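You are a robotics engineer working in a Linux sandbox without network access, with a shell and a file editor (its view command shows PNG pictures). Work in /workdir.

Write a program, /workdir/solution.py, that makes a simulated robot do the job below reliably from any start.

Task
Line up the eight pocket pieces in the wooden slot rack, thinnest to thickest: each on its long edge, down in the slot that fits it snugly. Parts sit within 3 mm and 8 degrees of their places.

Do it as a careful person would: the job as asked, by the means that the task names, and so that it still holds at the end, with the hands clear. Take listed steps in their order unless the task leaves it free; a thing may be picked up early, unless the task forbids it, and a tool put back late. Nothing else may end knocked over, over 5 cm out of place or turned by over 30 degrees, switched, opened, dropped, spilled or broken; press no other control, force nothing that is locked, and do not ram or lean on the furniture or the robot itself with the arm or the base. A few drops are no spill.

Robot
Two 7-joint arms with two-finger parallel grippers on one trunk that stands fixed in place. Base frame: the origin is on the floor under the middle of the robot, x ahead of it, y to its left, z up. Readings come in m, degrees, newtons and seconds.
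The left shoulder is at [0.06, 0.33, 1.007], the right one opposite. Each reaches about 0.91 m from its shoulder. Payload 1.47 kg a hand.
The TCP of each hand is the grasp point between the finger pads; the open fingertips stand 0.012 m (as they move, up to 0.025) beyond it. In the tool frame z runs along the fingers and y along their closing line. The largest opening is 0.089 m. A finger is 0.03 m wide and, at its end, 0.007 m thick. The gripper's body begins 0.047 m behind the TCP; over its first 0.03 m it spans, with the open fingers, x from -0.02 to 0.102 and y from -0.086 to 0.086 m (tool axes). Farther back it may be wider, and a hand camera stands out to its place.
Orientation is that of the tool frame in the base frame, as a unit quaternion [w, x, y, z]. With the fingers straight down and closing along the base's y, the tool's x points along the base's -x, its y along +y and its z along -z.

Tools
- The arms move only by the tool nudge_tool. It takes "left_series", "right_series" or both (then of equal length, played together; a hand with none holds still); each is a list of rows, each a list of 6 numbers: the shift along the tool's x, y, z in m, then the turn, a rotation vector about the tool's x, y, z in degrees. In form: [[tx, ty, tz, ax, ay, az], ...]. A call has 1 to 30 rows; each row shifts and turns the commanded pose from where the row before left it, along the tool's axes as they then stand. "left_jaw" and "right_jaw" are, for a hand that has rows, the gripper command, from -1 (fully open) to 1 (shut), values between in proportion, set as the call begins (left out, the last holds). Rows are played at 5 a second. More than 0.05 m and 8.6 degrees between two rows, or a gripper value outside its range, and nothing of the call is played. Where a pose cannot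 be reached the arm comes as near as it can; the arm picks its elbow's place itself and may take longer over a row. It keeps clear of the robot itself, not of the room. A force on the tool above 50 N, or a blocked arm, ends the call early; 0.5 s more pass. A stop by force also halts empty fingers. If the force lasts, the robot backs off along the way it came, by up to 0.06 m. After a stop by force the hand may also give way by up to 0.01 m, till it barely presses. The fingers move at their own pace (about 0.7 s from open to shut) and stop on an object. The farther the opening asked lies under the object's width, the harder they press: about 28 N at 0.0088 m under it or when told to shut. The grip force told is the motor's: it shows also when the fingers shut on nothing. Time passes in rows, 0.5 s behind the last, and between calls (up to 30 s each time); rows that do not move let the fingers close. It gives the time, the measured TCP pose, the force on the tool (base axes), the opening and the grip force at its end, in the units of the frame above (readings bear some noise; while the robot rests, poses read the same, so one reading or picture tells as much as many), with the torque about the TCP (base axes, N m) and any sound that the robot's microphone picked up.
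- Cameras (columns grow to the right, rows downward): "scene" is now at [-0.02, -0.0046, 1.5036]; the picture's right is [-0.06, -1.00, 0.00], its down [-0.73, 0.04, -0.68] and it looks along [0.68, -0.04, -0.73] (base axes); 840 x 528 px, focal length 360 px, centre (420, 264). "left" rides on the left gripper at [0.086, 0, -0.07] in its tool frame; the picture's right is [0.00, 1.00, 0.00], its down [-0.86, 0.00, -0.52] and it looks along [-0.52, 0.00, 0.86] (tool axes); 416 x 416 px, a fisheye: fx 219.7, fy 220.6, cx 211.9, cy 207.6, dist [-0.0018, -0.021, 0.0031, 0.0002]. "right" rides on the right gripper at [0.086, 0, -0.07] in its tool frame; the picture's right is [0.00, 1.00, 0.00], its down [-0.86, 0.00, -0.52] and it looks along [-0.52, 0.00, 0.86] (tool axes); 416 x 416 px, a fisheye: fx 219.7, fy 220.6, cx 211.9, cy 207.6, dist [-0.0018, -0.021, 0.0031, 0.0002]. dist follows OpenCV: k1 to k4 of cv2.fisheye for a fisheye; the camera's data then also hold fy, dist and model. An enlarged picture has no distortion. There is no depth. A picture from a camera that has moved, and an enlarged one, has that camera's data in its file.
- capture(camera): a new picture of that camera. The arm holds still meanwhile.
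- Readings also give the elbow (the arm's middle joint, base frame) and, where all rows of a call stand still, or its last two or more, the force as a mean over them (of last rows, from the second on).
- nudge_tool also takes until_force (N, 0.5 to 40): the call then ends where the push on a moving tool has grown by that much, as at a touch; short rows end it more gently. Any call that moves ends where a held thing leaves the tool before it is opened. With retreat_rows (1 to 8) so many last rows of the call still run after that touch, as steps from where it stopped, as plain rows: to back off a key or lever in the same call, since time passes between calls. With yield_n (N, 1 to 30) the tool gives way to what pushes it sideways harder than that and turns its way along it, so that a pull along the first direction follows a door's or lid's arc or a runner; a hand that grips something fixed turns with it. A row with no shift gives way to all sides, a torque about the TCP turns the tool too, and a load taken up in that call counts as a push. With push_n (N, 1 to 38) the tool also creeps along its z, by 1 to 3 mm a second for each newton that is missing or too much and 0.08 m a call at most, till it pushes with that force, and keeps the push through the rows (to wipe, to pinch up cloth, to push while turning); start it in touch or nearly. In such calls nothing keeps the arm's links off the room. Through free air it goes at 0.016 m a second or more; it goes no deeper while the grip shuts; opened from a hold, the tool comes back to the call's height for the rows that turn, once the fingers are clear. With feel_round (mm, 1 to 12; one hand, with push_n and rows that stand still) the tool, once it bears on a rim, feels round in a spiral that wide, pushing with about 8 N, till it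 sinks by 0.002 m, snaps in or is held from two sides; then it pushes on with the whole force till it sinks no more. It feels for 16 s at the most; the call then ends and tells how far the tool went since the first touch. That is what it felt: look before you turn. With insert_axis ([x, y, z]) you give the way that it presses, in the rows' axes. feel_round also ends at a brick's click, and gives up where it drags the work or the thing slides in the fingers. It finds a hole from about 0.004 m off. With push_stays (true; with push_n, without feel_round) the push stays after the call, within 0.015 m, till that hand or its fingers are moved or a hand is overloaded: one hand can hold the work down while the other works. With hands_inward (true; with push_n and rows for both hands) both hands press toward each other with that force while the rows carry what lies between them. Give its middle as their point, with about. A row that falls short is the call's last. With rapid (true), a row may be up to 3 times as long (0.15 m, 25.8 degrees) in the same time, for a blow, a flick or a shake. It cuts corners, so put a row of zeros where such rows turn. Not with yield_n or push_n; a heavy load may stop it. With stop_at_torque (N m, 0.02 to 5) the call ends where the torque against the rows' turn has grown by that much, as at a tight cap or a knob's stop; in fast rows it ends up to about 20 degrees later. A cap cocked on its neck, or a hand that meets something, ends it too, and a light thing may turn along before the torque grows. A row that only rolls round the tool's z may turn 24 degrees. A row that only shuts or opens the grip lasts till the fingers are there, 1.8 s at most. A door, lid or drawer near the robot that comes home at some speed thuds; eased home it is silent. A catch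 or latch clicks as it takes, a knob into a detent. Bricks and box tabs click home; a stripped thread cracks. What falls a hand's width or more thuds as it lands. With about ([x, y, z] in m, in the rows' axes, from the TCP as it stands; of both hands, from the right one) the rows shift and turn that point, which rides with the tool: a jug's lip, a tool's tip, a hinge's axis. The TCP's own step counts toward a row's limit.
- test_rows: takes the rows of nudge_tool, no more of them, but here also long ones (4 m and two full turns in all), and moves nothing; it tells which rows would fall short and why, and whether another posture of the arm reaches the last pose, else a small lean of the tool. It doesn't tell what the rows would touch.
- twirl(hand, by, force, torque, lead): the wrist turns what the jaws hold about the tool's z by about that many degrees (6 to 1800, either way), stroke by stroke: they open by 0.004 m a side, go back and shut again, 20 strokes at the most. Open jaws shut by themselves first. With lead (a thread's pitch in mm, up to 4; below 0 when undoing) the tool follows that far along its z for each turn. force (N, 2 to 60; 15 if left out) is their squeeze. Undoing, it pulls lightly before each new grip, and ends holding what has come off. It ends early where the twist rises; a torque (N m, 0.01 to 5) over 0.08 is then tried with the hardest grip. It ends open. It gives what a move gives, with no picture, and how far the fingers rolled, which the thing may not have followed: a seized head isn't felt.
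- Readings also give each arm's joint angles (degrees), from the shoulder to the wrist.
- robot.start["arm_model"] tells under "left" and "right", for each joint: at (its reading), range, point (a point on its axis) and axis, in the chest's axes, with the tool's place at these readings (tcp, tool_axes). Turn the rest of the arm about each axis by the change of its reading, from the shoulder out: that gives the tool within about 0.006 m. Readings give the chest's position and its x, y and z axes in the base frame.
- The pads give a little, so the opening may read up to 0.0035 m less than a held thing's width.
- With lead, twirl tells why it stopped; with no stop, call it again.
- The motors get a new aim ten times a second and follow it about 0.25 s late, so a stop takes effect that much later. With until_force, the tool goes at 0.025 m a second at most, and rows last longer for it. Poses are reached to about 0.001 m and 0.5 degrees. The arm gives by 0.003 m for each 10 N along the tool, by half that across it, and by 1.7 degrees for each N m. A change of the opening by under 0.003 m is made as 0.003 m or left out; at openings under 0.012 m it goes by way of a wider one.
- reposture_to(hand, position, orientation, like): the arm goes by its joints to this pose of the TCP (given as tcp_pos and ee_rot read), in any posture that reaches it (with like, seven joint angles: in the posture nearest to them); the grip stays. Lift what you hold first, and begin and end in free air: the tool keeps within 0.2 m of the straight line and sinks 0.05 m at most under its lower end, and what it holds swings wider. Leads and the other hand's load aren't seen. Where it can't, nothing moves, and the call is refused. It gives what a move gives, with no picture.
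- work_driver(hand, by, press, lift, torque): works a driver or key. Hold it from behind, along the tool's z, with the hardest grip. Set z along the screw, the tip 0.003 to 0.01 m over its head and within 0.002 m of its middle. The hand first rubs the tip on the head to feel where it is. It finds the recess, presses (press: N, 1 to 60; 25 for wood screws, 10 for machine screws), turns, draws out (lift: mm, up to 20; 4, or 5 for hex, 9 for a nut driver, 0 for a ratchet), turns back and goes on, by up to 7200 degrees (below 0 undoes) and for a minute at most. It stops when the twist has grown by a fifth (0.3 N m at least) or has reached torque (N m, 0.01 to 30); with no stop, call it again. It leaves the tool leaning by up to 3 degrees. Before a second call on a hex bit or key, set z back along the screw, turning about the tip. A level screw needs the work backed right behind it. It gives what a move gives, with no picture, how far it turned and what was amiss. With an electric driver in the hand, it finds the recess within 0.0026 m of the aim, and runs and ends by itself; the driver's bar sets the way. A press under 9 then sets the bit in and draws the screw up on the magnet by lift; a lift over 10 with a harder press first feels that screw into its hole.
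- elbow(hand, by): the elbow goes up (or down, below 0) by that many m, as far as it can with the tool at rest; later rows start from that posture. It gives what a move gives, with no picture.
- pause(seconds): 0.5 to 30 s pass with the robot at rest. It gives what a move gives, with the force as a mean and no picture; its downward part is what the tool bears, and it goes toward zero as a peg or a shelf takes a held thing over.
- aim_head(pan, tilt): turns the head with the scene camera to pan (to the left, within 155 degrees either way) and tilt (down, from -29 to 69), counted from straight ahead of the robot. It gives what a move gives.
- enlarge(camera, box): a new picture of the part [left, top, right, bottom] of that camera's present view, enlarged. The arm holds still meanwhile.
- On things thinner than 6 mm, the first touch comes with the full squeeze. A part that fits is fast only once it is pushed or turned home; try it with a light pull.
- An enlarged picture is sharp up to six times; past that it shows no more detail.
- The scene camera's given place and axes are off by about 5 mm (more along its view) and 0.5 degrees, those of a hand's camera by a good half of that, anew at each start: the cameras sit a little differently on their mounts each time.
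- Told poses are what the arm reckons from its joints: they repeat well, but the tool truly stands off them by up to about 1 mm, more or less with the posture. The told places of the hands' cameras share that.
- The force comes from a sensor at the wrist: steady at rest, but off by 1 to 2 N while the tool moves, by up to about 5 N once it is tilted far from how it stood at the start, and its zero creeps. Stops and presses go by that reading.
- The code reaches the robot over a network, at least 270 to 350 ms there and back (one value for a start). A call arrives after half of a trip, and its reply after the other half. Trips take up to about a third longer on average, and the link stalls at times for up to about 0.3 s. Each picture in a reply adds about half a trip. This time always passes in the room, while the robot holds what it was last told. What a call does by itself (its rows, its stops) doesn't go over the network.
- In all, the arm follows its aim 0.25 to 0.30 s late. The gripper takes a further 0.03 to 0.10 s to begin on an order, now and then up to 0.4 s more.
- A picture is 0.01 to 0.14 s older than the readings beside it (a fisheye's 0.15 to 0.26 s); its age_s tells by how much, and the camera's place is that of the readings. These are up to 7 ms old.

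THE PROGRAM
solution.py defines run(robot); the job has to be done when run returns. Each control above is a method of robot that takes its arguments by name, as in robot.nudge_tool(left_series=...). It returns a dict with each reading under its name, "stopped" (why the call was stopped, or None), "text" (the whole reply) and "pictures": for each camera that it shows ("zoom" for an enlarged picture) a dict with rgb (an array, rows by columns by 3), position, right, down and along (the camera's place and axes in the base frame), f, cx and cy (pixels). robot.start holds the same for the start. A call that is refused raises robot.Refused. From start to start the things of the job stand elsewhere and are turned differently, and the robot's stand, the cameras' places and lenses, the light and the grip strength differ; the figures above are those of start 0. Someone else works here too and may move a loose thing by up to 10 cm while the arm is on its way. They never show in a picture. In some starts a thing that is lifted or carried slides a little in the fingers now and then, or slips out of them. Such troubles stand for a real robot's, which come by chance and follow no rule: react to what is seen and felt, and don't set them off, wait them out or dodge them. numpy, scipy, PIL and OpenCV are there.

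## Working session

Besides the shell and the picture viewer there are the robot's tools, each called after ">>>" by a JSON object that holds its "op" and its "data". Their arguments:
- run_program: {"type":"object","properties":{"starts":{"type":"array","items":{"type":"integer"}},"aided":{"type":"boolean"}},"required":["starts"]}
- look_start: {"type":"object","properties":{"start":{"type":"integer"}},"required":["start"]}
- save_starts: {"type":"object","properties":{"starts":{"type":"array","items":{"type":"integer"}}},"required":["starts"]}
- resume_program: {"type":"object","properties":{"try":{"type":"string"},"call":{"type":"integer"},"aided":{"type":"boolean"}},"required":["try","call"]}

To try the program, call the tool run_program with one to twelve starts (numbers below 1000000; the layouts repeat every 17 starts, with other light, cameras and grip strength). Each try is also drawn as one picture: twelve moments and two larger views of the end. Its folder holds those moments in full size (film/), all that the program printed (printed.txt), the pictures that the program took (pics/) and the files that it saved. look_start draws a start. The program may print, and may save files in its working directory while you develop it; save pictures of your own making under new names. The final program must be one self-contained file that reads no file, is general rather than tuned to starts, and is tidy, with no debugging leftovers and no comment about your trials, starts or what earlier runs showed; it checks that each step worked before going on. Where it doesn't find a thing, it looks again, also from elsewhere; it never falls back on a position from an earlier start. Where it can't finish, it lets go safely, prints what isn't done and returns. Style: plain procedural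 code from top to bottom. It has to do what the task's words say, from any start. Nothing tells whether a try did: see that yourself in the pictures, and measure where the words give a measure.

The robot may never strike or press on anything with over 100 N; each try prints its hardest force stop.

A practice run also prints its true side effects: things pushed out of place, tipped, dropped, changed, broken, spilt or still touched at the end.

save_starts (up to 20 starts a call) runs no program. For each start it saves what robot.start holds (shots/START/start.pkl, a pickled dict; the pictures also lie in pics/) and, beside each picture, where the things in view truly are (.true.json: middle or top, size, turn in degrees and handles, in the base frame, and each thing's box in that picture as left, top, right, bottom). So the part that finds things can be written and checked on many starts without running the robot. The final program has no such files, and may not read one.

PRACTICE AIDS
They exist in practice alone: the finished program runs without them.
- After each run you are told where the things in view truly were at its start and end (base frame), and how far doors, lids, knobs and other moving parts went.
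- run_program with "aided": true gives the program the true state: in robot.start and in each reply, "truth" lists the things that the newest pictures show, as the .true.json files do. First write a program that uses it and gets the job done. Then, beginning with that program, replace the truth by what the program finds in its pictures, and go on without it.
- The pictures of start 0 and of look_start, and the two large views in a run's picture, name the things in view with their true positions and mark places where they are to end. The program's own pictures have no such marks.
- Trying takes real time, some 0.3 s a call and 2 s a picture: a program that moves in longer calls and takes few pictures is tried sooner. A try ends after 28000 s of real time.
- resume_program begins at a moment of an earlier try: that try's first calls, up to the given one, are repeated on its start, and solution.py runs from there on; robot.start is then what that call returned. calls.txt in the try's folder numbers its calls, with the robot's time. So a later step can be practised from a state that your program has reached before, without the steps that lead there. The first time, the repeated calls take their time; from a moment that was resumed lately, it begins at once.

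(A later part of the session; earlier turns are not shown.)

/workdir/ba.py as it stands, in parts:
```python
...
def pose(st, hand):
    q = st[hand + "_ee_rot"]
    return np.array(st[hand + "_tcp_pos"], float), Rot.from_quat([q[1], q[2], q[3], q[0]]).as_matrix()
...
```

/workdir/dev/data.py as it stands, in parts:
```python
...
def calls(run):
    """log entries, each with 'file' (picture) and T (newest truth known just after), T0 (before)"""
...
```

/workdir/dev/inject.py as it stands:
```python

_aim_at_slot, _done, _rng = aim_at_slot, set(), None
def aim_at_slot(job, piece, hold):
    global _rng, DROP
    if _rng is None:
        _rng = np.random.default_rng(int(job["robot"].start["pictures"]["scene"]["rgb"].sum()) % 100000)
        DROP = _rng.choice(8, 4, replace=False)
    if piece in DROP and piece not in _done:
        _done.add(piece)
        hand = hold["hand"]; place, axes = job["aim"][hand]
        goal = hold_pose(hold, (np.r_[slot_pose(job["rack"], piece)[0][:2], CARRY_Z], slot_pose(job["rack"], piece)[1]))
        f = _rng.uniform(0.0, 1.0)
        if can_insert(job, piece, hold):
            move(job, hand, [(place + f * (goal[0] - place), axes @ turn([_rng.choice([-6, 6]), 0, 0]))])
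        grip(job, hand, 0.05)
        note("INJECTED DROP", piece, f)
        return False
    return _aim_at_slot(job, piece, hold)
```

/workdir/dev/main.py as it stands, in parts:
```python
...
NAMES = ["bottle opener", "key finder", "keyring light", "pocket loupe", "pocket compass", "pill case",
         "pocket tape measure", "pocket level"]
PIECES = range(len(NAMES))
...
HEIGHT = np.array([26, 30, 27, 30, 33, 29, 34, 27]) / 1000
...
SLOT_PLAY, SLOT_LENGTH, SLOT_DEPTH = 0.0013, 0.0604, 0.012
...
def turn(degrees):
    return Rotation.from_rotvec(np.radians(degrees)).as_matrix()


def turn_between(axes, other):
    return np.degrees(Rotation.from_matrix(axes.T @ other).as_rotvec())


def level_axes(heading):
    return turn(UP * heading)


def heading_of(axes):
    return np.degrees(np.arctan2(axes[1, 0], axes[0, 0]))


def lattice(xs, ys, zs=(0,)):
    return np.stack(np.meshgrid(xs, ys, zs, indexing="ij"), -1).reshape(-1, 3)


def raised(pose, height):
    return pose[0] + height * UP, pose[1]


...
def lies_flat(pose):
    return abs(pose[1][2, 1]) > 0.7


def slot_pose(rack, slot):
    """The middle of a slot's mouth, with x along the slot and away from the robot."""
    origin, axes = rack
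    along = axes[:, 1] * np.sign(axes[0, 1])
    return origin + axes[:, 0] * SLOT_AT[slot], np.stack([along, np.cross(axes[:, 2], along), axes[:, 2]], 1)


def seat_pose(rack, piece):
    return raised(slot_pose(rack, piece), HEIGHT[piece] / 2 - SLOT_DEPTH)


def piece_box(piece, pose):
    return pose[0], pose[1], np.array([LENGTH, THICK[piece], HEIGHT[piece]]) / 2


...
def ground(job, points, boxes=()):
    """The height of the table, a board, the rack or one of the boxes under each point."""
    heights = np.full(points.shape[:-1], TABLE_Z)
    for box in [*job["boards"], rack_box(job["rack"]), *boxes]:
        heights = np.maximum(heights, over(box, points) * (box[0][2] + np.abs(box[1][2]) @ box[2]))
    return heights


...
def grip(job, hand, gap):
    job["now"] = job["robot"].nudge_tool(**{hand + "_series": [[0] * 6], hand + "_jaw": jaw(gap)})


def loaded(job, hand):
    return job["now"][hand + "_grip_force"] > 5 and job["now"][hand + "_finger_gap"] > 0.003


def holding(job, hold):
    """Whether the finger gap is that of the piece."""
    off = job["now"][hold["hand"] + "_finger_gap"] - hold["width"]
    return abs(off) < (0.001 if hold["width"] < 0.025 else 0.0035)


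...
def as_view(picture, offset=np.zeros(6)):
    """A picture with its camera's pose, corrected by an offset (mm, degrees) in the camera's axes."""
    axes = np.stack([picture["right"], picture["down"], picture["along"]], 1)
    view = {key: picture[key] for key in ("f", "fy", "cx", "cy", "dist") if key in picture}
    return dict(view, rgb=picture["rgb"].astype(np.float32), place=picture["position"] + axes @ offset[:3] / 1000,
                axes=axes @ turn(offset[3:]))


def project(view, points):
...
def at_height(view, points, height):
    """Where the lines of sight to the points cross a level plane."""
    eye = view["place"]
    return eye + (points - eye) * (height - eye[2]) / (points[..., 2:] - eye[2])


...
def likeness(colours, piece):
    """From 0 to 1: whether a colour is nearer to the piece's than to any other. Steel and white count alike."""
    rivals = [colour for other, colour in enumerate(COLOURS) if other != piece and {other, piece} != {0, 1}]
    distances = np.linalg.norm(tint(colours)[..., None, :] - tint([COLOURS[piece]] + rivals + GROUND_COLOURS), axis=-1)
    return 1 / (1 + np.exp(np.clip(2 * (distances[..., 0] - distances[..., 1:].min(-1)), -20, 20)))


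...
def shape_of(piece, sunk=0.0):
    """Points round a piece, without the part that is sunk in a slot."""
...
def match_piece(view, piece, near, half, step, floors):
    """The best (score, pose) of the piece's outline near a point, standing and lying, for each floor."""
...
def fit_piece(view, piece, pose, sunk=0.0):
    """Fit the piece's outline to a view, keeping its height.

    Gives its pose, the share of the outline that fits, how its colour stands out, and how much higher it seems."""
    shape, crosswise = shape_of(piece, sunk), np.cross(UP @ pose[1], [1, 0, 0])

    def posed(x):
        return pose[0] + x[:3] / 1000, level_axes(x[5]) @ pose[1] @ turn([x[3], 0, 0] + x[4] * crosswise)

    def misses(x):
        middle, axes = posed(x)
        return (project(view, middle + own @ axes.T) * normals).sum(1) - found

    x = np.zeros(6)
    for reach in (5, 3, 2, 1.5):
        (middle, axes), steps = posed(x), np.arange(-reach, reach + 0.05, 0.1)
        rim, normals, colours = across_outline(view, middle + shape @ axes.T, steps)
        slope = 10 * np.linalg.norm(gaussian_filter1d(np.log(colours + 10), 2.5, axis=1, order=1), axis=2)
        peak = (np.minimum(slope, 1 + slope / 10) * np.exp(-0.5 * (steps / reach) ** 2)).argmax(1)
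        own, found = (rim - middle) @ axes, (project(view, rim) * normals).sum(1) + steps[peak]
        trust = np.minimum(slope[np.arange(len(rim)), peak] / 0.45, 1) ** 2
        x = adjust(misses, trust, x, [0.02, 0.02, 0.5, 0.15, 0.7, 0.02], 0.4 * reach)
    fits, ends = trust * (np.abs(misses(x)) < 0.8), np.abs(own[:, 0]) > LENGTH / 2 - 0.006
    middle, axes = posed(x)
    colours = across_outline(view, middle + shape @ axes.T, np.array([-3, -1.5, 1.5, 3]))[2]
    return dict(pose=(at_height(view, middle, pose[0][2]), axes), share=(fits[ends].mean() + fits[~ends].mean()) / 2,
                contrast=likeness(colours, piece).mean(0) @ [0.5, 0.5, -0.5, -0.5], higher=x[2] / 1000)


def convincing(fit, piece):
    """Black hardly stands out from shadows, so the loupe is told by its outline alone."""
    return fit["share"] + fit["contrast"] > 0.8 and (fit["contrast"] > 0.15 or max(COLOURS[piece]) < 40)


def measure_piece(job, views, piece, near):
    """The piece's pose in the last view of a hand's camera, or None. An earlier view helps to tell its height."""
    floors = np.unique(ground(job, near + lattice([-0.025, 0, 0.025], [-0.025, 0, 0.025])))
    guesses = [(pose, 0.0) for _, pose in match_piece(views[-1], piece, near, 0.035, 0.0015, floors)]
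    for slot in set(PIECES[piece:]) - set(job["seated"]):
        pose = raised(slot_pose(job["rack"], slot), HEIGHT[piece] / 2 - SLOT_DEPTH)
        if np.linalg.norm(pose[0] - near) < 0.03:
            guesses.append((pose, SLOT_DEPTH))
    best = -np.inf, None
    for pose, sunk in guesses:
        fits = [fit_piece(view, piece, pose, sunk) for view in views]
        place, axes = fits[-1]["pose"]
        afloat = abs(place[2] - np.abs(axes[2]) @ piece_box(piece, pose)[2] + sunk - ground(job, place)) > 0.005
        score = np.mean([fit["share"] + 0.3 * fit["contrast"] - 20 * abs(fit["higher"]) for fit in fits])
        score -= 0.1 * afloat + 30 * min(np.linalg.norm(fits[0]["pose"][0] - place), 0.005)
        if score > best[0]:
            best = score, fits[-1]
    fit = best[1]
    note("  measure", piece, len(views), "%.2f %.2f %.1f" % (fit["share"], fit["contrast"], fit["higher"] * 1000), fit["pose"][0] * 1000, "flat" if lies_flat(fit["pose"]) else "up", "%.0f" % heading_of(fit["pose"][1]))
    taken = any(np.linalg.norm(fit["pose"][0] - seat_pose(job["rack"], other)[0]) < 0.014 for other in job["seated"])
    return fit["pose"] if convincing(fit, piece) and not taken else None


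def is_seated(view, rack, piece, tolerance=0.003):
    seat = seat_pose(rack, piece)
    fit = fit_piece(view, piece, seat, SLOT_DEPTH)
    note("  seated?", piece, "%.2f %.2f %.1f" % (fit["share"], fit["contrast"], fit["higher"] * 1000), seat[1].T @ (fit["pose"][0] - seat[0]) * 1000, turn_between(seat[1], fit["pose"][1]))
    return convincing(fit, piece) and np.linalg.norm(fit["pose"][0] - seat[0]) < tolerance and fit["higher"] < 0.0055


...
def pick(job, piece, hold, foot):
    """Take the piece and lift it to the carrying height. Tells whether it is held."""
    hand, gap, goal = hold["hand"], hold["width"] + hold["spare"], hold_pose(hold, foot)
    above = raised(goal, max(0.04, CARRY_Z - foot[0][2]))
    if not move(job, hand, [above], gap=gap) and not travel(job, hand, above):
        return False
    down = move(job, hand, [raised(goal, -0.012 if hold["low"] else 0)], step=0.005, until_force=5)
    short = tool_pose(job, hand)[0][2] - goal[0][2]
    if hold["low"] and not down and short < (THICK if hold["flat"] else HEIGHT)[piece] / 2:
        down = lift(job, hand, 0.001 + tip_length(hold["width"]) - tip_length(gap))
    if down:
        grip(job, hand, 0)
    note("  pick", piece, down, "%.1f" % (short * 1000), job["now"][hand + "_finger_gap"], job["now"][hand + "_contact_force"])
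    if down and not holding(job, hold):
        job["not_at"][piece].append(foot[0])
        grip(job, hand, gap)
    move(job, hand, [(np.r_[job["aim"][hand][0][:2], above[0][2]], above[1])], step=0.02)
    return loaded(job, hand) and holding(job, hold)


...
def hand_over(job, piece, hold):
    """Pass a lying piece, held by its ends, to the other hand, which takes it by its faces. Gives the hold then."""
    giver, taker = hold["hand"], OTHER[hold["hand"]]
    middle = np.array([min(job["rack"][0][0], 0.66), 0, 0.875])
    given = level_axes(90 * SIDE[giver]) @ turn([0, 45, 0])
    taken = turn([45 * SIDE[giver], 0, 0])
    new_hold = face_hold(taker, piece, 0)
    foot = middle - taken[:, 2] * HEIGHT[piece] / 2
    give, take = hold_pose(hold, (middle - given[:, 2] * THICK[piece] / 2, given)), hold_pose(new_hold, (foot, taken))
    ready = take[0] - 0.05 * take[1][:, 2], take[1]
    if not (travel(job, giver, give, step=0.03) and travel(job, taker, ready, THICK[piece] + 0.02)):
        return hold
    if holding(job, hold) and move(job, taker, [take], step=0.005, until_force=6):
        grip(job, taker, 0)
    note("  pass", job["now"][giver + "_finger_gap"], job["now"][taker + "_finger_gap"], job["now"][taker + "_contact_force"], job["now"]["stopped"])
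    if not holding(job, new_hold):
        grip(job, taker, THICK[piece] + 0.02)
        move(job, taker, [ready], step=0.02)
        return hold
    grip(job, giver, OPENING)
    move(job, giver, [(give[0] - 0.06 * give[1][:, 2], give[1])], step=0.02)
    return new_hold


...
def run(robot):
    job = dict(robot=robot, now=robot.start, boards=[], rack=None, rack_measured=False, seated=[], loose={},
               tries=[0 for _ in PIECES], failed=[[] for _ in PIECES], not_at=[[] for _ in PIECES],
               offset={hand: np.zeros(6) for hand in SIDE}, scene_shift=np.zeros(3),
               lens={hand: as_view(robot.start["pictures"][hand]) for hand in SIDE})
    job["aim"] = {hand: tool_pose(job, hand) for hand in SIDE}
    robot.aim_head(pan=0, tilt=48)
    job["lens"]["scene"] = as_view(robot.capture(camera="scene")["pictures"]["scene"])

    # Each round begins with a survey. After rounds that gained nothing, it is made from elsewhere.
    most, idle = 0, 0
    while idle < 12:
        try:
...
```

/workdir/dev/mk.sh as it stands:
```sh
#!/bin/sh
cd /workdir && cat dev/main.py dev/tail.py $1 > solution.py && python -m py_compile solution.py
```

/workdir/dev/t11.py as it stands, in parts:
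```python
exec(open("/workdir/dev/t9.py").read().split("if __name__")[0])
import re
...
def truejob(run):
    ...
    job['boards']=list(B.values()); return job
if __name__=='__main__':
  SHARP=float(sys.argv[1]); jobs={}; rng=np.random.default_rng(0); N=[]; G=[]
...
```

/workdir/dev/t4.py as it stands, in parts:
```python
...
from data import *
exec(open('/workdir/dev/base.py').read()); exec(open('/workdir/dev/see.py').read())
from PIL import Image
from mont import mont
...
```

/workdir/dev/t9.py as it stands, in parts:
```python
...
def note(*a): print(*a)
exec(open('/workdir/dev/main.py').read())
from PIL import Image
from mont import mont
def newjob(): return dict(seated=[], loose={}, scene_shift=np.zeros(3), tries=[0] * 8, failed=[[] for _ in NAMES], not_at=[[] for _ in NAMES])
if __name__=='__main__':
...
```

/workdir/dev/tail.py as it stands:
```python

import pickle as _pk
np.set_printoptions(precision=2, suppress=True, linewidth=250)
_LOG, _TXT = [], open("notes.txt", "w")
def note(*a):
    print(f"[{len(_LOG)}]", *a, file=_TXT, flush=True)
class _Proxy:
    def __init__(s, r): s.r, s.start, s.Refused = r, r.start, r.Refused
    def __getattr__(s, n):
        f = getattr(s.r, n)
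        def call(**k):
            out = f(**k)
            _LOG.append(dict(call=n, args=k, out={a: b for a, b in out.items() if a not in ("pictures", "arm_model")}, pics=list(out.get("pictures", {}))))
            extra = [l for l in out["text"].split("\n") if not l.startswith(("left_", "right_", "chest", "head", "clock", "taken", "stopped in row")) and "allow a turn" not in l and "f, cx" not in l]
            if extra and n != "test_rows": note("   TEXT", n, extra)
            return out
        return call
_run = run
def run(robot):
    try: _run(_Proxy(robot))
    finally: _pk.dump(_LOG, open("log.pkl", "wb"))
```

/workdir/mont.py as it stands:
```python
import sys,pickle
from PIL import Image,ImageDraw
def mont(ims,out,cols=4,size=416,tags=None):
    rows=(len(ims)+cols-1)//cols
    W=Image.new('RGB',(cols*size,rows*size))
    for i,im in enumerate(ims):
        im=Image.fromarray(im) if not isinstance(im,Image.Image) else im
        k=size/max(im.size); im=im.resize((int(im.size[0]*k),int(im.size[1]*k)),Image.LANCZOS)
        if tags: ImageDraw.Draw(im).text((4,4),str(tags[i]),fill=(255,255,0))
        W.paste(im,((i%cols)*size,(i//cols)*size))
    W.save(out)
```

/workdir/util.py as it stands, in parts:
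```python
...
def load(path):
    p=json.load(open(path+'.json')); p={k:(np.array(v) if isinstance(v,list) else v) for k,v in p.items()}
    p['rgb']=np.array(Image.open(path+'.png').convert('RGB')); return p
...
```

>>> {"op": "run_program", "data": {"starts": [3,7,2], "aided": true}}

```text
start 3: the program ran to its end; ended at 625 s after 278 calls; force stops 0; side effects: none; picture: runs/016_start3/film.png
truly, at the start (base frame, m): slot rack middle [0.6, 0.103, 0.775], turned -93.0 degrees; bottle opener middle [0.506, -0.234, 0.781], turned -81.0 degrees; key finder middle [0.606, 0.492, 0.783], turned -97.0 degrees; keyring light middle [0.595, -0.142, 0.781], turned 83.0 degrees; pocket loupe middle [0.514, 0.404, 0.783], turned -81.0 degrees; pocket compass middle [0.516, 0.494, 0.784], turned 93.0 degrees; pill case middle [0.596, -0.232, 0.782], turned -98.0 degrees; pocket tape measure middle [0.505, -0.144, 0.785], turned -86.0 degrees; pocket level middle [0.604, 0.402, 0.781], turned -95.0 degrees; line-up parts board middle [0.56, 0.448, 0.764], turned -91.0 degrees; line-up parts board middle [0.551, -0.188, 0.764], turned -89.0 degrees; pocket scale middle [0.772, 0.498, 0.769], turned -93.0 degrees; steel carabiner middle [0.719, -0.279, 0.767], turned -82.0 degrees
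truly, at the end (base frame, m): slot rack middle [0.6, 0.103, 0.775], turned -93.0 degrees; bottle opener middle [0.616, 0.243, 0.791], turned -93.0 degrees; key finder middle [0.613, 0.21, 0.793], turned -93.0 degrees; keyring light middle [0.612, 0.174, 0.791], turned 87.0 degrees; pocket loupe middle [0.61, 0.138, 0.793], turned -93.0 degrees; pocket compass middle [0.608, 0.099, 0.794], turned 87.0 degrees; pill case middle [0.606, 0.058, 0.792], turned -93.0 degrees; pocket tape measure middle [0.603, 0.015, 0.795], turned -93.0 degrees; pocket level middle [0.601, -0.03, 0.791], turned -93.0 degrees; line-up parts board middle [0.56, 0.448, 0.764], turned -91.0 degrees; scale power key middle [0.73, 0.534, 0.777], slid to -0.0 (shut 0.0, open 0.002); tare key middle [0.726, 0.466, 0.777], slid to -0.0 (shut 0.0, open 0.002)
truly, parts that move: scale power key slides from 0 (shut) to 2 (open) mm: -0 at the start, -0 to -0 on the way, -0 at the end; tare key slides from 0 (shut) to 2 (open) mm: -0 at the start, -0 to -0 on the way, -0 at the end; carabiner gate turns from 0 (shut) to 32 (open) degrees: -0 at the start, -0 to -0 on the way, -0 at the end; lifting lever turns from 0 (shut) to 38 (open) degrees: -0 at the start, -0 to -0 on the way, -0 at the end; gauge plunger slides from 0 (shut) to 30 (open) mm: -0 at the start, -0 to -0 on the way, -0 at the end; fob light button slides from 0 (shut) to 2 (open) mm: -0 at the start, -0 to -0 on the way, -0 at the end; orange pen thumb slider slides from 0 (shut) to 8 (open) mm: 0 at the start, 0 to 0 on the way, 0 at the end
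All eight pieces stand in their slots.

start 7: the program ran to its end; ended at 533 s after 256 calls; force stops 0; side effects: none; picture: runs/016_start7/film.png
truly, at the start (base frame, m): slot rack middle [0.584, -0.007, 0.778], turned 107.0 degrees; bottle opener middle [0.559, -0.411, 0.781], turned -87.0 degrees; key finder middle [0.668, 0.31, 0.783], turned -94.0 degrees; keyring light middle [0.657, -0.329, 0.781], turned 77.0 degrees; pocket loupe middle [0.581, 0.217, 0.783], turned -78.0 degrees; pocket compass middle [0.578, 0.307, 0.784], turned 96.0 degrees; pill case middle [0.649, -0.419, 0.782], turned -104.0 degrees; pocket tape measure middle [0.568, -0.321, 0.785], turned -92.0 degrees; pocket level middle [0.671, 0.22, 0.781], turned -92.0 degrees
truly, at the end (base frame, m): slot rack middle [0.584, -0.007, 0.778], turned 107.0 degrees; bottle opener middle [0.617, -0.143, 0.791], turned -73.0 degrees; key finder middle [0.607, -0.112, 0.794], turned -73.0 degrees; keyring light middle [0.597, -0.078, 0.793], turned 107.0 degrees; pocket loupe middle [0.585, -0.043, 0.795], turned -73.0 degrees; pocket compass middle [0.576, -0.005, 0.797], turned -73.0 degrees; pill case middle [0.563, 0.034, 0.796], turned 107.0 degrees; pocket tape measure middle [0.55, 0.075, 0.799], turned -73.0 degrees; pocket level middle [0.538, 0.118, 0.797], turned -73.0 degrees; line-up parts board middle [0.608, -0.37, 0.764], turned -95.0 degrees; capsule cap middle [0.77, -0.497, 0.802], turned -90.0 degrees
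truly, parts that move: lifting lever turns from 0 (shut) to 38 (open) degrees: -0 at the start, -0 to -0 on the way, -0 at the end; tare key slides from 0 (shut) to 2 (open) mm: -0 at the start, -0 to -0 on the way, -0 at the end; scale power key slides from 0 (shut) to 2 (open) mm: -0 at the start, -0 to -0 on the way, -0 at the end; gauge plunger slides from 0 (shut) to 30 (open) mm: -0 at the start, -0 to -0 on the way, -0 at the end; carabiner gate turns from 0 (shut) to 32 (open) degrees: -0 at the start, -0 to -0 on the way, -0 at the end; orange pen thumb slider slides from 0 (shut) to 8 (open) mm: 0 at the start, 0 to 0 on the way, 0 at the end
All eight pieces stand in their slots.

start 2: the program ran to its end; ended at 639 s after 286 calls; force stops 0; side effects: none; picture: runs/016_start2/film.png
truly, at the start (base frame, m): slot rack middle [0.531, 0.006, 0.775], turned 109.0 degrees; bottle opener middle [0.517, -0.373, 0.781], turned -75.0 degrees; key finder middle [0.594, 0.378, 0.783], turned -103.0 degrees; keyring light middle [0.595, -0.273, 0.781], turned 89.0 degrees; pocket loupe middle [0.494, 0.299, 0.783], turned -87.0 degrees; pocket compass middle [0.504, 0.389, 0.784], turned 87.0 degrees; pill case middle [0.606, -0.362, 0.782], turned -92.0 degrees; pocket tape measure middle [0.506, -0.283, 0.785], turned -80.0 degrees; pocket level middle [0.583, 0.289, 0.781], turned -101.0 degrees; line-up parts board middle [0.544, 0.339, 0.764], turned -97.0 degrees; line-up parts board middle [0.556, -0.323, 0.764], turned -83.0 degrees; pocket scale middle [0.772, 0.398, 0.769], turned -93.0 degrees
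truly, at the end (base frame, m): slot rack middle [0.531, 0.006, 0.775], turned 109.0 degrees; bottle opener middle [0.571, -0.128, 0.791], turned -70.0 degrees; key finder middle [0.559, -0.098, 0.793], turned -70.0 degrees; keyring light middle [0.547, -0.065, 0.791], turned 109.0 degrees; pocket loupe middle [0.535, -0.029, 0.793], turned -71.0 degrees; pocket compass middle [0.522, 0.007, 0.794], turned 109.0 degrees; pill case middle [0.509, 0.046, 0.792], turned -71.0 degrees; pocket tape measure middle [0.494, 0.087, 0.795], turned -71.0 degrees; pocket level middle [0.479, 0.128, 0.791], turned -71.0 degrees; line-up parts board middle [0.544, 0.339, 0.764], turned -97.0 degrees; line-up parts board middle [0.556, -0.323, 0.764], turned -83.0 degrees; capsule cap middle [0.72, -0.447, 0.802], turned -90.0 degrees; yellow fob light middle [0.717, -0.489, 0.768], turned -29.0 degrees; fob light button middle [0.726, -0.494, 0.773], slid to -0.0 (shut 0.0, open 0.002); pill capsule middle [0.72, -0.447, 0.782], turned -90.0 degrees; digital caliper middle [0.732, 0.641, 0.763], turned -88.0 degrees
truly, parts that move: caliper slider slides from 0 (shut) to 150 (open) mm: -0 at the start, -0 to -0 on the way, -0 at the end; fob light button slides from 0 (shut) to 2 (open) mm: -0 at the start, -0 to -0 on the way, -0 at the end; carabiner gate turns from 0 (shut) to 32 (open) degrees: -0 at the start, -0 to -0 on the way, -0 at the end; lifting lever turns from 0 (shut) to 38 (open) degrees: -0 at the start, -0 to -0 on the way, -0 at the end; tare key slides from 0 (shut) to 2 (open) mm: -0 at the start, -0 to -0 on the way, -0 at the end; orange pen thumb slider slides from 0 (shut) to 8 (open) mm: 0 at the start, 0 to 0 on the way, 0 at the end; gauge plunger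 slides from 0 (shut) to 30 (open) mm: -0 at the start, -0 to -0 on the way, -0 at the end
All eight pieces stand in their slots.
```

```bash
cd /workdir && ls runs/016_start3 runs/013_start5; python dev/brief.py 016_start3 016_start7 016_start2 | grep -v "^\[[0-9]*\][0-9] [a-z]* t=[0-9]*$" | sed 's/\]\([0-9]\) \([lr]\)[a-z]* t=[0-9]* m([^)]*) m([^)]*) h([^)]*) p([^)]*) DROP/]\1 DROP/'; grep -h calib runs/016*/notes.txt | wc -l
```

```text
runs/013_start5:
calls.txt
film
film.png
log.pkl
notes.txt
pics
printed.txt
solution.py

runs/016_start3:
calls.txt
film
film.png
log.pkl
notes.txt
pics
printed.txt
solution.py
== 016_start3
S1 shift [-1.51 0.33 -0. ]
[19]7 DROP S1
[34]0 DROP S1
[98]3 DROP S3
[128]2 DROP S4
[145]2 left t=305 m(0.88,0.61 609,13,803 u-3) m(0.88,0.47 617,11,803 u176) h(0.01 l0 w12 -4) p(T -0.1 10.5) S4
[159]2 right t=344 m(0.83,0.66 607,10,803 u176) m(0.85,0.77 606,10,803 u177) h(0.33 l30 w12 -3) p(T 0.2 11.7) d[ 0.76 0.03 12.07] d[ 0.74 0.33 12.07] F[ 0.16 -1.71 12.47] NA right [ 0. -1.1 -1.4]LEFT S4
[210]3 left t=466 m(0.94,0.21 569,334,767 f-2) m(1.00,0.47 568,333,767 f-2) h(2.21 l10 w58 88) p(T -0.3 57.9) spot 0.1 [510. 280. 760.] 0.0 S6
[230]3 left t=508 m(0.95,0.12 511,283,767 f89) m(0.89,0.21 510,282,767 f87) h(-0.27 l0 w58 -3) p(T -2.9 58.5) pass 0.0585 0.0141 [0. spot 0.1 [500. -20. 760.] 0.0 S6
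[258]3 left t=588 m(0.95,0.18 499,-18,775 u-0) m(1.00,0.24 499,-18,775 u-0) h(0.02 l0 w14 -0) p(T -1.1 14.1) d[ 0.59 -0.6 -0.93] S8
== 016_start7
S1 NA right [-2.47 0.04 -3.4 ] shift [-1.69 1.86 0. ]
[50]4 DROP S2
[65]7 DROP S2
[95]5 DROP S3
[110]7 left t=216 m(0.91,0.45 637,200,782 u178) m(0.88,0.37 637,200,782 u-3) h(-0.19 l0 w22 -3) p(T -0.9 0.0) S3
[154]0 DROP S5
[184]4 left t=378 m(1.00,0.50 574,288,776 f7) m(0.97,0.58 574,288,776 f8) h(0.12 l0 w58 -82) p(T -3.0 58.0) pass 0.058 0.016 [0.6, d[-0.92 -0.4 1.63]
[210]0 right t=431 m(0.90,0.81 615,-205,764 f10) m(0.87,0.69 615,-205,764 f11) h(0.19 l0 w58 -79) p(T -2.9 58.0) pass 0.058 0.008 [0.2, spot 0.1 [680. 80. 760.] 0.0 S7
[236]0 left t=487 m(0.55,0.56 680,79,773 u1) m(0.73,0.85 679,78,773 u0) h(0.22 l30 w8 0) p(T -0.5 8.0) d[-0.16 -0.75 0.21] NA left [-2.2 0.9 -3.9] S8
== 016_start2
S1 NA right [-4.77 1.37 -3.7 ] shift [ -3.85 -11.29 -0. ]
[20]1 left t=47 m(1.00,0.55 594,377,783 u167) m(1.00,0.91 593,378,783 u168) h(-0.32 l0 w10 -12) p(T 0.4 10.0) d[ 0.14 -0.03 11.69] d[ 0.24 0.25 11.39] F[-0.71 0.32 0.19]
[39]3 DROP S1
[54]3 left t=110 m(0.89,-0.02 535,42,797 f-0) m(0.92,0.32 536,41,797 f2) h(0.40 l0 w58 -88) p(T -3.0 58.0) spot 0.1 [610. 110. 760.] 0.0 S1
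[87]5 DROP S2
[102]3 left t=224 m(0.99,0.19 610,109,767 f88) m(1.00,0.31 609,109,767 f89) h(-0.10 l0 w58 -1) p(T -2.4 58.0) pass 0.058 0.014 [2.9, rack0.56 d[-0.12 0.2 1.49]
[147]7 left t=327 m(0.90,0.40 583,287,779 f169) m(0.98,0.98 583,286,779 f169) h(0.11 l0 w58 79) p(T -2.6 58.0) pass 0.058 0.0268 [0.4 DROP spot 0.1 [620. 80. 760.] 0.0 S4
[208]2 DROP S6
[239]2 right t=531 m(0.95,0.82 572,-203,766 f1) m(0.86,0.63 573,-205,766 f1) h(2.34 l10 w58 -89) p(T -0.2 58.0) spot 0.1 [ 570. -290. 768.] 0.0 S7
[257]2 right t=567 m(1.00,0.51 570,-290,774 f90) m(0.99,0.36 570,-291,774 f90) h(-0.29 l0 w58 -0) p(T -3.5 58.0) pass 0.058 0.012 [0.4, d[0.12 0.32 0.59] NA left [-3.5 -1.4 -1.8] S8
12
```

```bash
cd /workdir/dev && cat > t13.py <<'E'
exec(open("/workdir/dev/t11.py").read().split("if __name__")[0])
def offs(run):
    out={}
    for line in open(run+'/notes.txt'):
        m=re.search(r'calib (\w+) \[(.*?)\]',line)
        if m: out[m.group(1)]=np.array([float(v) for v in m.group(2).split()])
    return out
def cases(runs):
    for run in runs:
        L=calls(run); job=truejob(run); O=offs(run); prev=None
        for line in open(run+'/notes.txt'):
            m=re.match(r'\[(\d+)\] +measure (\d) (\d) .*?\[(.*)\]',line)
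            if not m: continue
            n,i,k=int(m[1]),int(m[2]),int(m[3]); l=L[n-1]; T=L[min(n,len(L)-1)]['T']
            pair=[prev,l] if k==2 else [l]; prev=l
            t=T[NAMES[i]]; c=np.array(t['centre']); got=np.array([float(v) for v in m[4].split()])/1000
            if k==2 and np.linalg.norm(c-got)<0.03 and np.linalg.norm(c-pair[0]['T'][NAMES[i]]['centre'])<0.002:
                r=T['slot rack']; R=level_axes(r['yaw']); j=dict(job,rack=(np.array(r['centre'])+[0,0,.015]+R[:,1]*.0075,R))
                yield dict(run=run[-12:],n=n,i=i,t=t,job=j,files=[p['file'] for p in pair],off=O[l['args']['camera']])
def one(e):
    global note
    note=lambda *a:None
    i,t=e['i'],e['t']; c=np.array(t['centre']); vs=[as_view(load(f),e['off']) for f in e['files']]
    SC.clear(); pose=measure_piece(e['job'],vs,i,c+[.002,-.002,0])
    fl=abs(t['tilt']-90)<45
    right=max([s for s,p in SC if lies_flat(p)==fl and abs(p[0][2]-c[2])<0.0035],default=-9); wrong=max([s for s,p in SC if not(lies_flat(p)==fl and abs(p[0][2]-c[2])<0.0035)],default=-9)
    return e['run'],e['n'],i,t['tilt'],round(right-wrong,2),None if pose is None else ((pose[0]-c)*1000).round(1),pose is not None and lies_flat(pose)!=fl
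SC=[]
src=open('/workdir/dev/main.py').read(); a=src.index('def measure_piece'); b=src.index('def is_seated')
exec(src[a:b].replace('        if score > best[0]:','        SC.append((score,fits[-1]["pose"]))\n        if score > best[0]:'))
if __name__=='__main__':
    from multiprocessing import Pool
    E=list(cases(sorted(r for r in glob.glob('/workdir/runs/0*') if r.split('/')[-1][:3] in sys.argv[1:] and r.split('/')[-1]!='015_start2')))
    cv2.setNumThreads(1)
    R=Pool(6).map(one,E)
    for r in R:
        if r[4]<0.03 or r[5] is None or np.abs(r[5]).max()>3: print(*r)
    print(len(R))
    for i in range(8):
        for fl in (0,1):
            m=[r[4] for r in R if r[2]==i and (abs(r[3]-90)<45)==fl and r[4]>-5]
            if m: print(i,'flat' if fl else 'up',len(m),np.percentile(m,[0,25,50]),end=' | ')
        print()
E
nproc; time python t13.py 015 016
```

```text
2Traceback (most recent call last):
  File "/workdir/dev/t13.py", line 1, in <module>
    exec(open("/workdir/dev/t11.py").read().split("if __name__")[0])
    ~~~~^^^^^^^^^^^^^^^^^^^^^^^^^^^^^^^^^^^^^^^^^^^^^^^^^^^^^^^^^^^^
  File "<string>", line 1
    exec(open("/workdir/dev/t9.py").read().split("
                                                 ^
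SyntaxError: unterminated string literal (detected at line 1)

real	0m0.036s
user	0m0.030s
sys	0m0.004s
```

```bash
cd /workdir/dev && python - <<'E'
t9=open('t9.py').read().split("if __name__=='__main__'")[0]
t11=open('t11.py').read().split("\nif __name__=='__main__'")[0].split('\n',1)[1]
open('base.py','w').write(t9+t11+'\n')
s=open('t13.py').read().split('\n',1)[1]
open('t13.py','w').write("exec(open('/workdir/dev/base.py').read())\n"+s.replace('Pool(6)','Pool(2)'))
E
time python t13.py 015 016
```

```text
s/015_start3 164 2 47 -10.1 [0.3 3.  5. ] False
s/015_start3 284 7 0 0.02 [-0.7  0.6  0.5] False
s/015_start3 384 7 0 0.02 [-0.5  0.5  0.5] False
s/015_start3 443 7 0 0.01 [-0.5  0.7  0.5] False
s/015_start3 504 7 0 0.0 [-0.5  0.4  0.5] False
s/016_start2 151 7 0 -0.33 [-0.3 -2.6 -2. ] True
s/016_start2 243 2 109 -9.96 [-0.6 -1.1 -4. ] False
s/016_start3 163 2 0 -0.02 [ 3.  -1.  12.5] False
98
0 up 9 [0.1  0.5  0.59] | 0 flat 2 [0.29 0.31 0.33] | 
1 up 6 [0.82 0.83 0.85] | 1 flat 2 [0.45 0.49 0.53] | 
2 up 9 [-0.02  0.58  0.66] | 2 flat 4 [0.23 0.3  0.34] | 
3 up 8 [0.62 0.67 0.71] | 3 flat 6 [0.12 0.27 0.32] | 
4 up 6 [0.56 0.58 0.61] | 4 flat 2 [0.39 0.39 0.4 ] | 
5 up 10 [0.29 0.49 0.52] | 
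6 up 6 [0.57 0.58 0.61] | 
7 up 26 [-0.33  0.18  0.26] | 
real	0m21.974s
user	0m40.961s
sys	0m0.679s
```

```bash
cd /workdir/dev && cat > t14.py <<'E'
exec(open('/workdir/dev/t13.py').read().split("if __name__=='__main__'")[0])
from PIL import Image
ims=[]
for run,n in [(a.split(':')[0],int(a.split(':')[1])) for a in sys.argv[1:]]:
    e=[e for e in cases(['/workdir/runs/'+run]) if e['n']==n][0]; print(one(e),e['t']['centre'],e['t']['yaw'])
    for s,p in SC: print('  %.2f'%s,p[0]*1000,lies_flat(p),'%.0f'%heading_of(p[1]))
    for f in e['files']:
        v=as_view(load(f),e['off']); im=cv2.resize(v['rgb'].astype(np.uint8),None,fx=1,fy=1)
        for (s,p),col in zip(SC,[(0,255,0),(255,0,0),(0,255,255),(255,0,255),(255,255,0),(255,255,255),(0,0,0)]):
            px=project(v,p[0]+shape_of(e['i'])@p[1].T); cv2.polylines(im,[(cv2.convexHull(px.astype(np.float32))*8-4).astype(np.int32)],True,col,1,cv2.LINE_AA,3)
        ims.append(im)
Image.fromarray(np.hstack(ims)).save('v.png')
E
python t14.py 016_start2:151 016_start3:163
```

```text
('s/016_start2', 151, 7, 0, np.float64(-0.33), array([-0.3, -2.6, -2. ]), np.True_) [0.583, 0.289, 0.781] -101.0
  0.79 [583.42 290.61 781.5 ] False 169
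  1.13 [582.72 286.41 779.  ] True 169
('s/016_start3', 163, 2, 0, np.float64(-0.02), array([ 3. , -1. , 12.5]), np.False_) [0.603, 0.011, 0.791] 87.0
  0.95 [606.02   9.97 803.5 ] False 177
  0.63 [605.85  17.14 796.  ] True 177
  0.93 [604.91  16.13 791.5 ] False -3
```

View /workdir/dev/v.png

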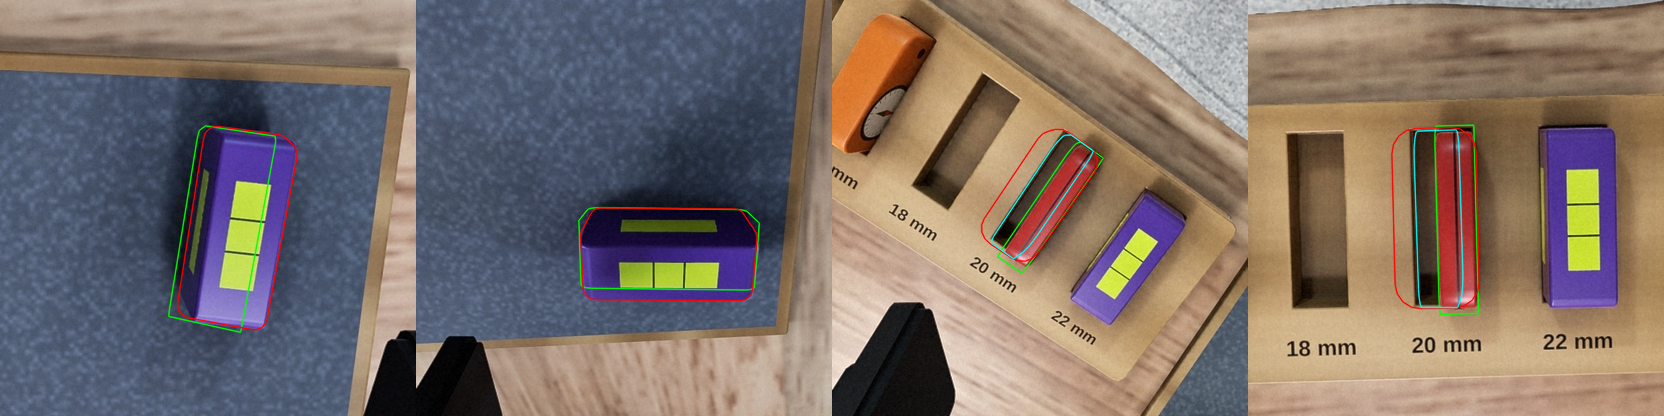

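```bash
cd /workdir && python - <<'E'
s=open('dev/main.py').read()
def rep(a,b):
    global s
    assert s.count(a)==1,(s.count(a),a)
    s=s.replace(a,b)
def between(a,b,new):
    global s
    i=s.index(a); j=s.index(b,i); s=s[:i]+new+s[j:]
between("def measure_piece(","def is_seated(",'''def try_pose(job, views, piece, pose, sunk):
    """Fit the piece to each view from this pose; gives how well the views bear it out, and the last fit."""
    fits = [fit_piece(view, piece, pose, sunk) for view in views]
    place, axes = fits[-1]["pose"]
    afloat = abs(place[2] - np.abs(axes[2]) @ piece_box(piece, pose)[2] + sunk - ground(job, place)) > 0.005
    score = np.mean([fit["share"] + 0.3 * fit["contrast"] - 20 * abs(fit["higher"]) for fit in fits])
    score -= 0.1 * afloat + 30 * min(np.linalg.norm(fits[0]["pose"][0] - place), 0.005)
    return score - 0.05 * lies_flat(pose) - 0.15 * job["misread"][piece].count(lies_flat(pose)), fits[-1]


def measure_piece(job, views, piece, near):
    """The piece's pose in the last view of a hand's camera, or None. An earlier view helps to tell its height.

    It may stand or lie on any ground near by, or stand in a slot."""
    floors = np.unique(ground(job, near + lattice([-0.025, 0, 0.025], [-0.025, 0, 0.025])))
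    guesses = [(pose, 0.0) for _, pose in match_piece(views[-1], piece, near, 0.035, 0.0015, floors)]
    for slot in set(PIECES[piece:]) - set(job["seated"]):
        pose = raised(slot_pose(job["rack"], slot), HEIGHT[piece] / 2 - SLOT_DEPTH)
        if np.linalg.norm(pose[0] - near) < 0.03:
            guesses.append((pose, SLOT_DEPTH))
    results = [try_pose(job, views, piece, pose, sunk) for pose, sunk in guesses]
    best_place, best_axes = max(results, key=lambda result: result[0])[1]["pose"]
    for (place, axes), sunk in guesses:
        pose = at_height(views[-1], best_place, place[2]), level_axes(heading_of(best_axes) - heading_of(axes)) @ axes
        if not sunk or np.linalg.norm(pose[0] - place) < 0.009:
            results.append(try_pose(job, views, piece, pose, sunk))
    fit = max(results, key=lambda result: result[0])[1]
    note("  measure", piece, len(views), "%.2f %.2f %.1f" % (fit["share"], fit["contrast"], fit["higher"] * 1000), fit["pose"][0] * 1000, "flat" if lies_flat(fit["pose"]) else "up", "%.0f" % heading_of(fit["pose"][1]))
    taken = any(np.linalg.norm(fit["pose"][0] - seat_pose(job["rack"], other)[0]) < 0.014 for other in job["seated"])
    return fit["pose"] if convincing(fit, piece) and not taken else None


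''')
rep('''        job["not_at"][piece].append(foot[0])
        grip(job, hand, gap)
''','''        job["not_at"][piece].append(foot[0])
        if loaded(job, hand):
            job["misread"][piece].append(hold["flat"])
        grip(job, hand, gap)
''')
rep('''    if not holding(job, new_hold):
        grip(job, taker,''','''    if not holding(job, new_hold):
        if loaded(job, taker):
            job["misread"][piece].append(True)
        grip(job, taker,''')
rep('''tries=[0 for _ in PIECES], failed=[[] for _ in PIECES], not_at=[[] for _ in PIECES],
''','''tries=[0 for _ in PIECES], failed=[[] for _ in PIECES], not_at=[[] for _ in PIECES],
               misread=[[] for _ in PIECES],
''')
open('dev/main.py','w').write(s)
s=open('dev/base.py').read().replace("not_at=[[] for _ in NAMES])","not_at=[[] for _ in NAMES], misread=[[] for _ in NAMES])"); open('dev/base.py','w').write(s)
s=open('dev/t13.py').read()
i=s.index("src=open("); j=s.index("if __name__=='__main__'")
s=s[:i]+'''_try=try_pose
def try_pose(*a):
    r=_try(*a); SC.append((r[0],r[1]['pose'])); return r
'''+s[j:]
open('dev/t13.py','w').write(s)
E
cd dev; time python t13.py 015 016
```

```text
s/015_start3 164 2 47 -10.05 [0.3 3.  5. ] False
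s/016_start2 151 7 0 -0.28 [-0.3 -2.6 -2. ] True
s/016_start2 243 2 109 -9.92 [-0.6 -1.1 -4. ] False
98
0 up 9 [0.14 0.55 0.64] | 0 flat 2 [0.25 0.26 0.27] | 
1 up 6 [0.87 0.88 0.9 ] | 1 flat 2 [0.4  0.44 0.48] | 
2 up 9 [0.16 0.63 0.67] | 2 flat 4 [0.18 0.22 0.26] | 
3 up 8 [0.65 0.71 0.74] | 3 flat 6 [0.07 0.22 0.27] | 
4 up 6 [0.61 0.63 0.66] | 4 flat 2 [0.33 0.33 0.34] | 
5 up 10 [0.29 0.52 0.55] | 
6 up 6 [0.62 0.63 0.66] | 
7 up 26 [-0.28  0.24  0.29] | 
real	0m27.931s
user	0m51.613s
sys	0m0.586s
```

```bash
cd /workdir/dev && cat > t15.py <<'E'
exec(open('/workdir/dev/t13.py').read().split("if __name__=='__main__'")[0])
e=[e for e in cases(['/workdir/runs/016_start2']) if e['n']==151][0]; one(e)
for s,p in SC: print('  %.2f'%s,p[0]*1000,lies_flat(p),'%.0f'%heading_of(p[1]))
vs=[as_view(load(f),e['off']) for f in e['files']]
for roll,z in((0,.7815),(90,.779)):
  for v in vs:
    f=fit_piece(v,7,(np.array([.583,.288,z]),level_axes(169)@turn([roll,0,0]))); print(roll,f['pose'][0]*1000,turn_between(level_axes(169),f['pose'][1]),'%.2f %.2f %.1f'%(f['share'],f['contrast'],f['higher']*1000))
E
python t15.py
```

```text
  0.79 [583.42 290.61 781.5 ] False 169
  1.08 [582.72 286.41 779.  ] True 169
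  0.79 [583.42 290.61 781.5 ] False 169
  1.04 [582.71 286.41 779.  ] True 169
0 [583.12 286.59 781.5 ] [3.97 0.36 0.02] 0.85 0.45 -0.0
0 [583.42 290.6  781.5 ] [16.01 -0.12 -0.41] 0.76 0.40 -1.7
90 [582.78 287.53 779.  ] [96.17 -0.03 -0.53] 0.79 0.37 0.6
90 [582.73 286.41 779.  ] [101.93   0.02  -0.01] 0.99 0.98 -0.0
```

```bash
cd /workdir && python - <<'E'
s=open('dev/main.py').read()
a='''        peak = (np.minimum(slope, 1 + slope / 10) * np.exp(-0.5 * (steps / reach) ** 2)).argmax(1)
'''
b='''        beyond = np.pad(likeness(colours, piece), ((0, 0), (0, 8)), mode="edge")[:, 8:]
        peak = (np.minimum(slope, 1 + slope / 10) * (1 - 0.6 * beyond) * np.exp(-0.5 * (steps / reach) ** 2)).argmax(1)
'''
assert a in s
open('dev/main.py','w').write(s.replace(a,b))
E
cd dev; sed -i '1,/^if __name__==/c\exec(open("/workdir/dev/base.py").read())\nif __name__=="__main__":' t11.py; python t13.py 015 016; python t11.py 0.45
```

```text
s/015_start3 164 2 47 -10.04 [0.3 3.  5. ] False
s/016_start2 58 3 90 0.19 [ 0.3 -3.3  0. ] False
s/016_start2 243 2 109 -9.92 [-0.6 -1.1 -4. ] False
98
0 up 9 [0.13 0.49 0.64] | 0 flat 2 [0.24 0.27 0.29] | 
1 up 6 [0.87 0.88 0.91] | 1 flat 2 [0.4  0.44 0.48] | 
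2 up 9 [0.18 0.67 0.73] | 2 flat 4 [0.18 0.19 0.24] | 
3 up 8 [0.62 0.72 0.76] | 3 flat 6 [0.06 0.22 0.32] | 
4 up 6 [0.62 0.63 0.66] | 4 flat 2 [0.26 0.27 0.28] | 
5 up 10 [0.29 0.51 0.56] | 
6 up 6 [0.61 0.63 0.66] | 
7 up 26 [0.05 0.23 0.28] | 
34 6 1.00 0.94 -2.9 [ 2.45 -0.32  3.  ] flat 91 [0.79, 0.811] 
   FALSE 0 for 1 0.90 0.94 1.1
36 0 0.95 0.82 0.4 [-0.67 -0.29 -4.  ] flat 108 [0.759, 0.777] 
36 2 0.99 0.99 2.4 [-0.08 -0.54 -6.  ] flat 56 [0.759, 0.785] 
37 7 0.88 0.74 2.4 [ 0.07  0.72 -4.5 ] up 170 [0.759, 0.796] 
   FALSE 0 for 1 0.61 0.39 1.2
38 4 0.82 0.21 -0.4 [-1.15  0.72 -7.  ] flat 90 [0.76, 0.79] 
   FALSE 3 for 7 0.82 -0.00 0.8
   FALSE 1 for 0 0.76 0.60 -2.4
38 5 0.87 0.82 -0.4 [0.58 1.8  5.5 ] up 90 [0.79, 0.808] 
   FALSE 3 for 6 0.88 0.01 -1.6
   FALSE 0 for 4 0.63 0.26 -1.3
   FALSE 1 for 0 0.70 0.57 -0.2
42 0 0.77 0.63 1.3 [-4.35 -1.46 -5.  ] flat 105 [0.759, 0.778] 
42 5 0.84 0.87 -0.6 [-3.92 -1.25 -5.  ] flat 113 [0.759, 0.789] 
45 3 0.87 0.21 -0.9 [ 1.65 -2.51  5.  ] up 25 [0.774, 0.826] 
45 7 0.95 0.85 -2.7 [2.37 1.46 2.5 ] up 90 [0.79, 0.812] 
45 2 0.94 0.82 -0.5 [ 0.13  3.13 -6.  ] flat 109 [0.759, 0.786] 
53 [[ 0.74  0.83  0.99  1.    1.  ]
 [ 0.15  0.47  0.83  1.    1.  ]
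 [-4.7  -2.28 -1.1   0.78  2.3 ]]
```

```bash
cd /workdir && dev/mk.sh dev/inject.py && cat > dev/b.sh <<'E'
#!/bin/sh
python /workdir/dev/brief.py "$@" | grep -v "^\[[0-9]*\][0-9] [a-z]* t=[0-9]*$" | sed 's/\]\([0-9]\) \([lr]\)[a-z]* t=[0-9]* m([^)]*) m([^)]*) h([^)]*) p([^)]*) DROP/]\1 DROP/' | grep -v "^\[[0-9]*\][0-9] DROP S[0-9]$"
E
chmod +x dev/b.sh
```

```text
(no output)
```

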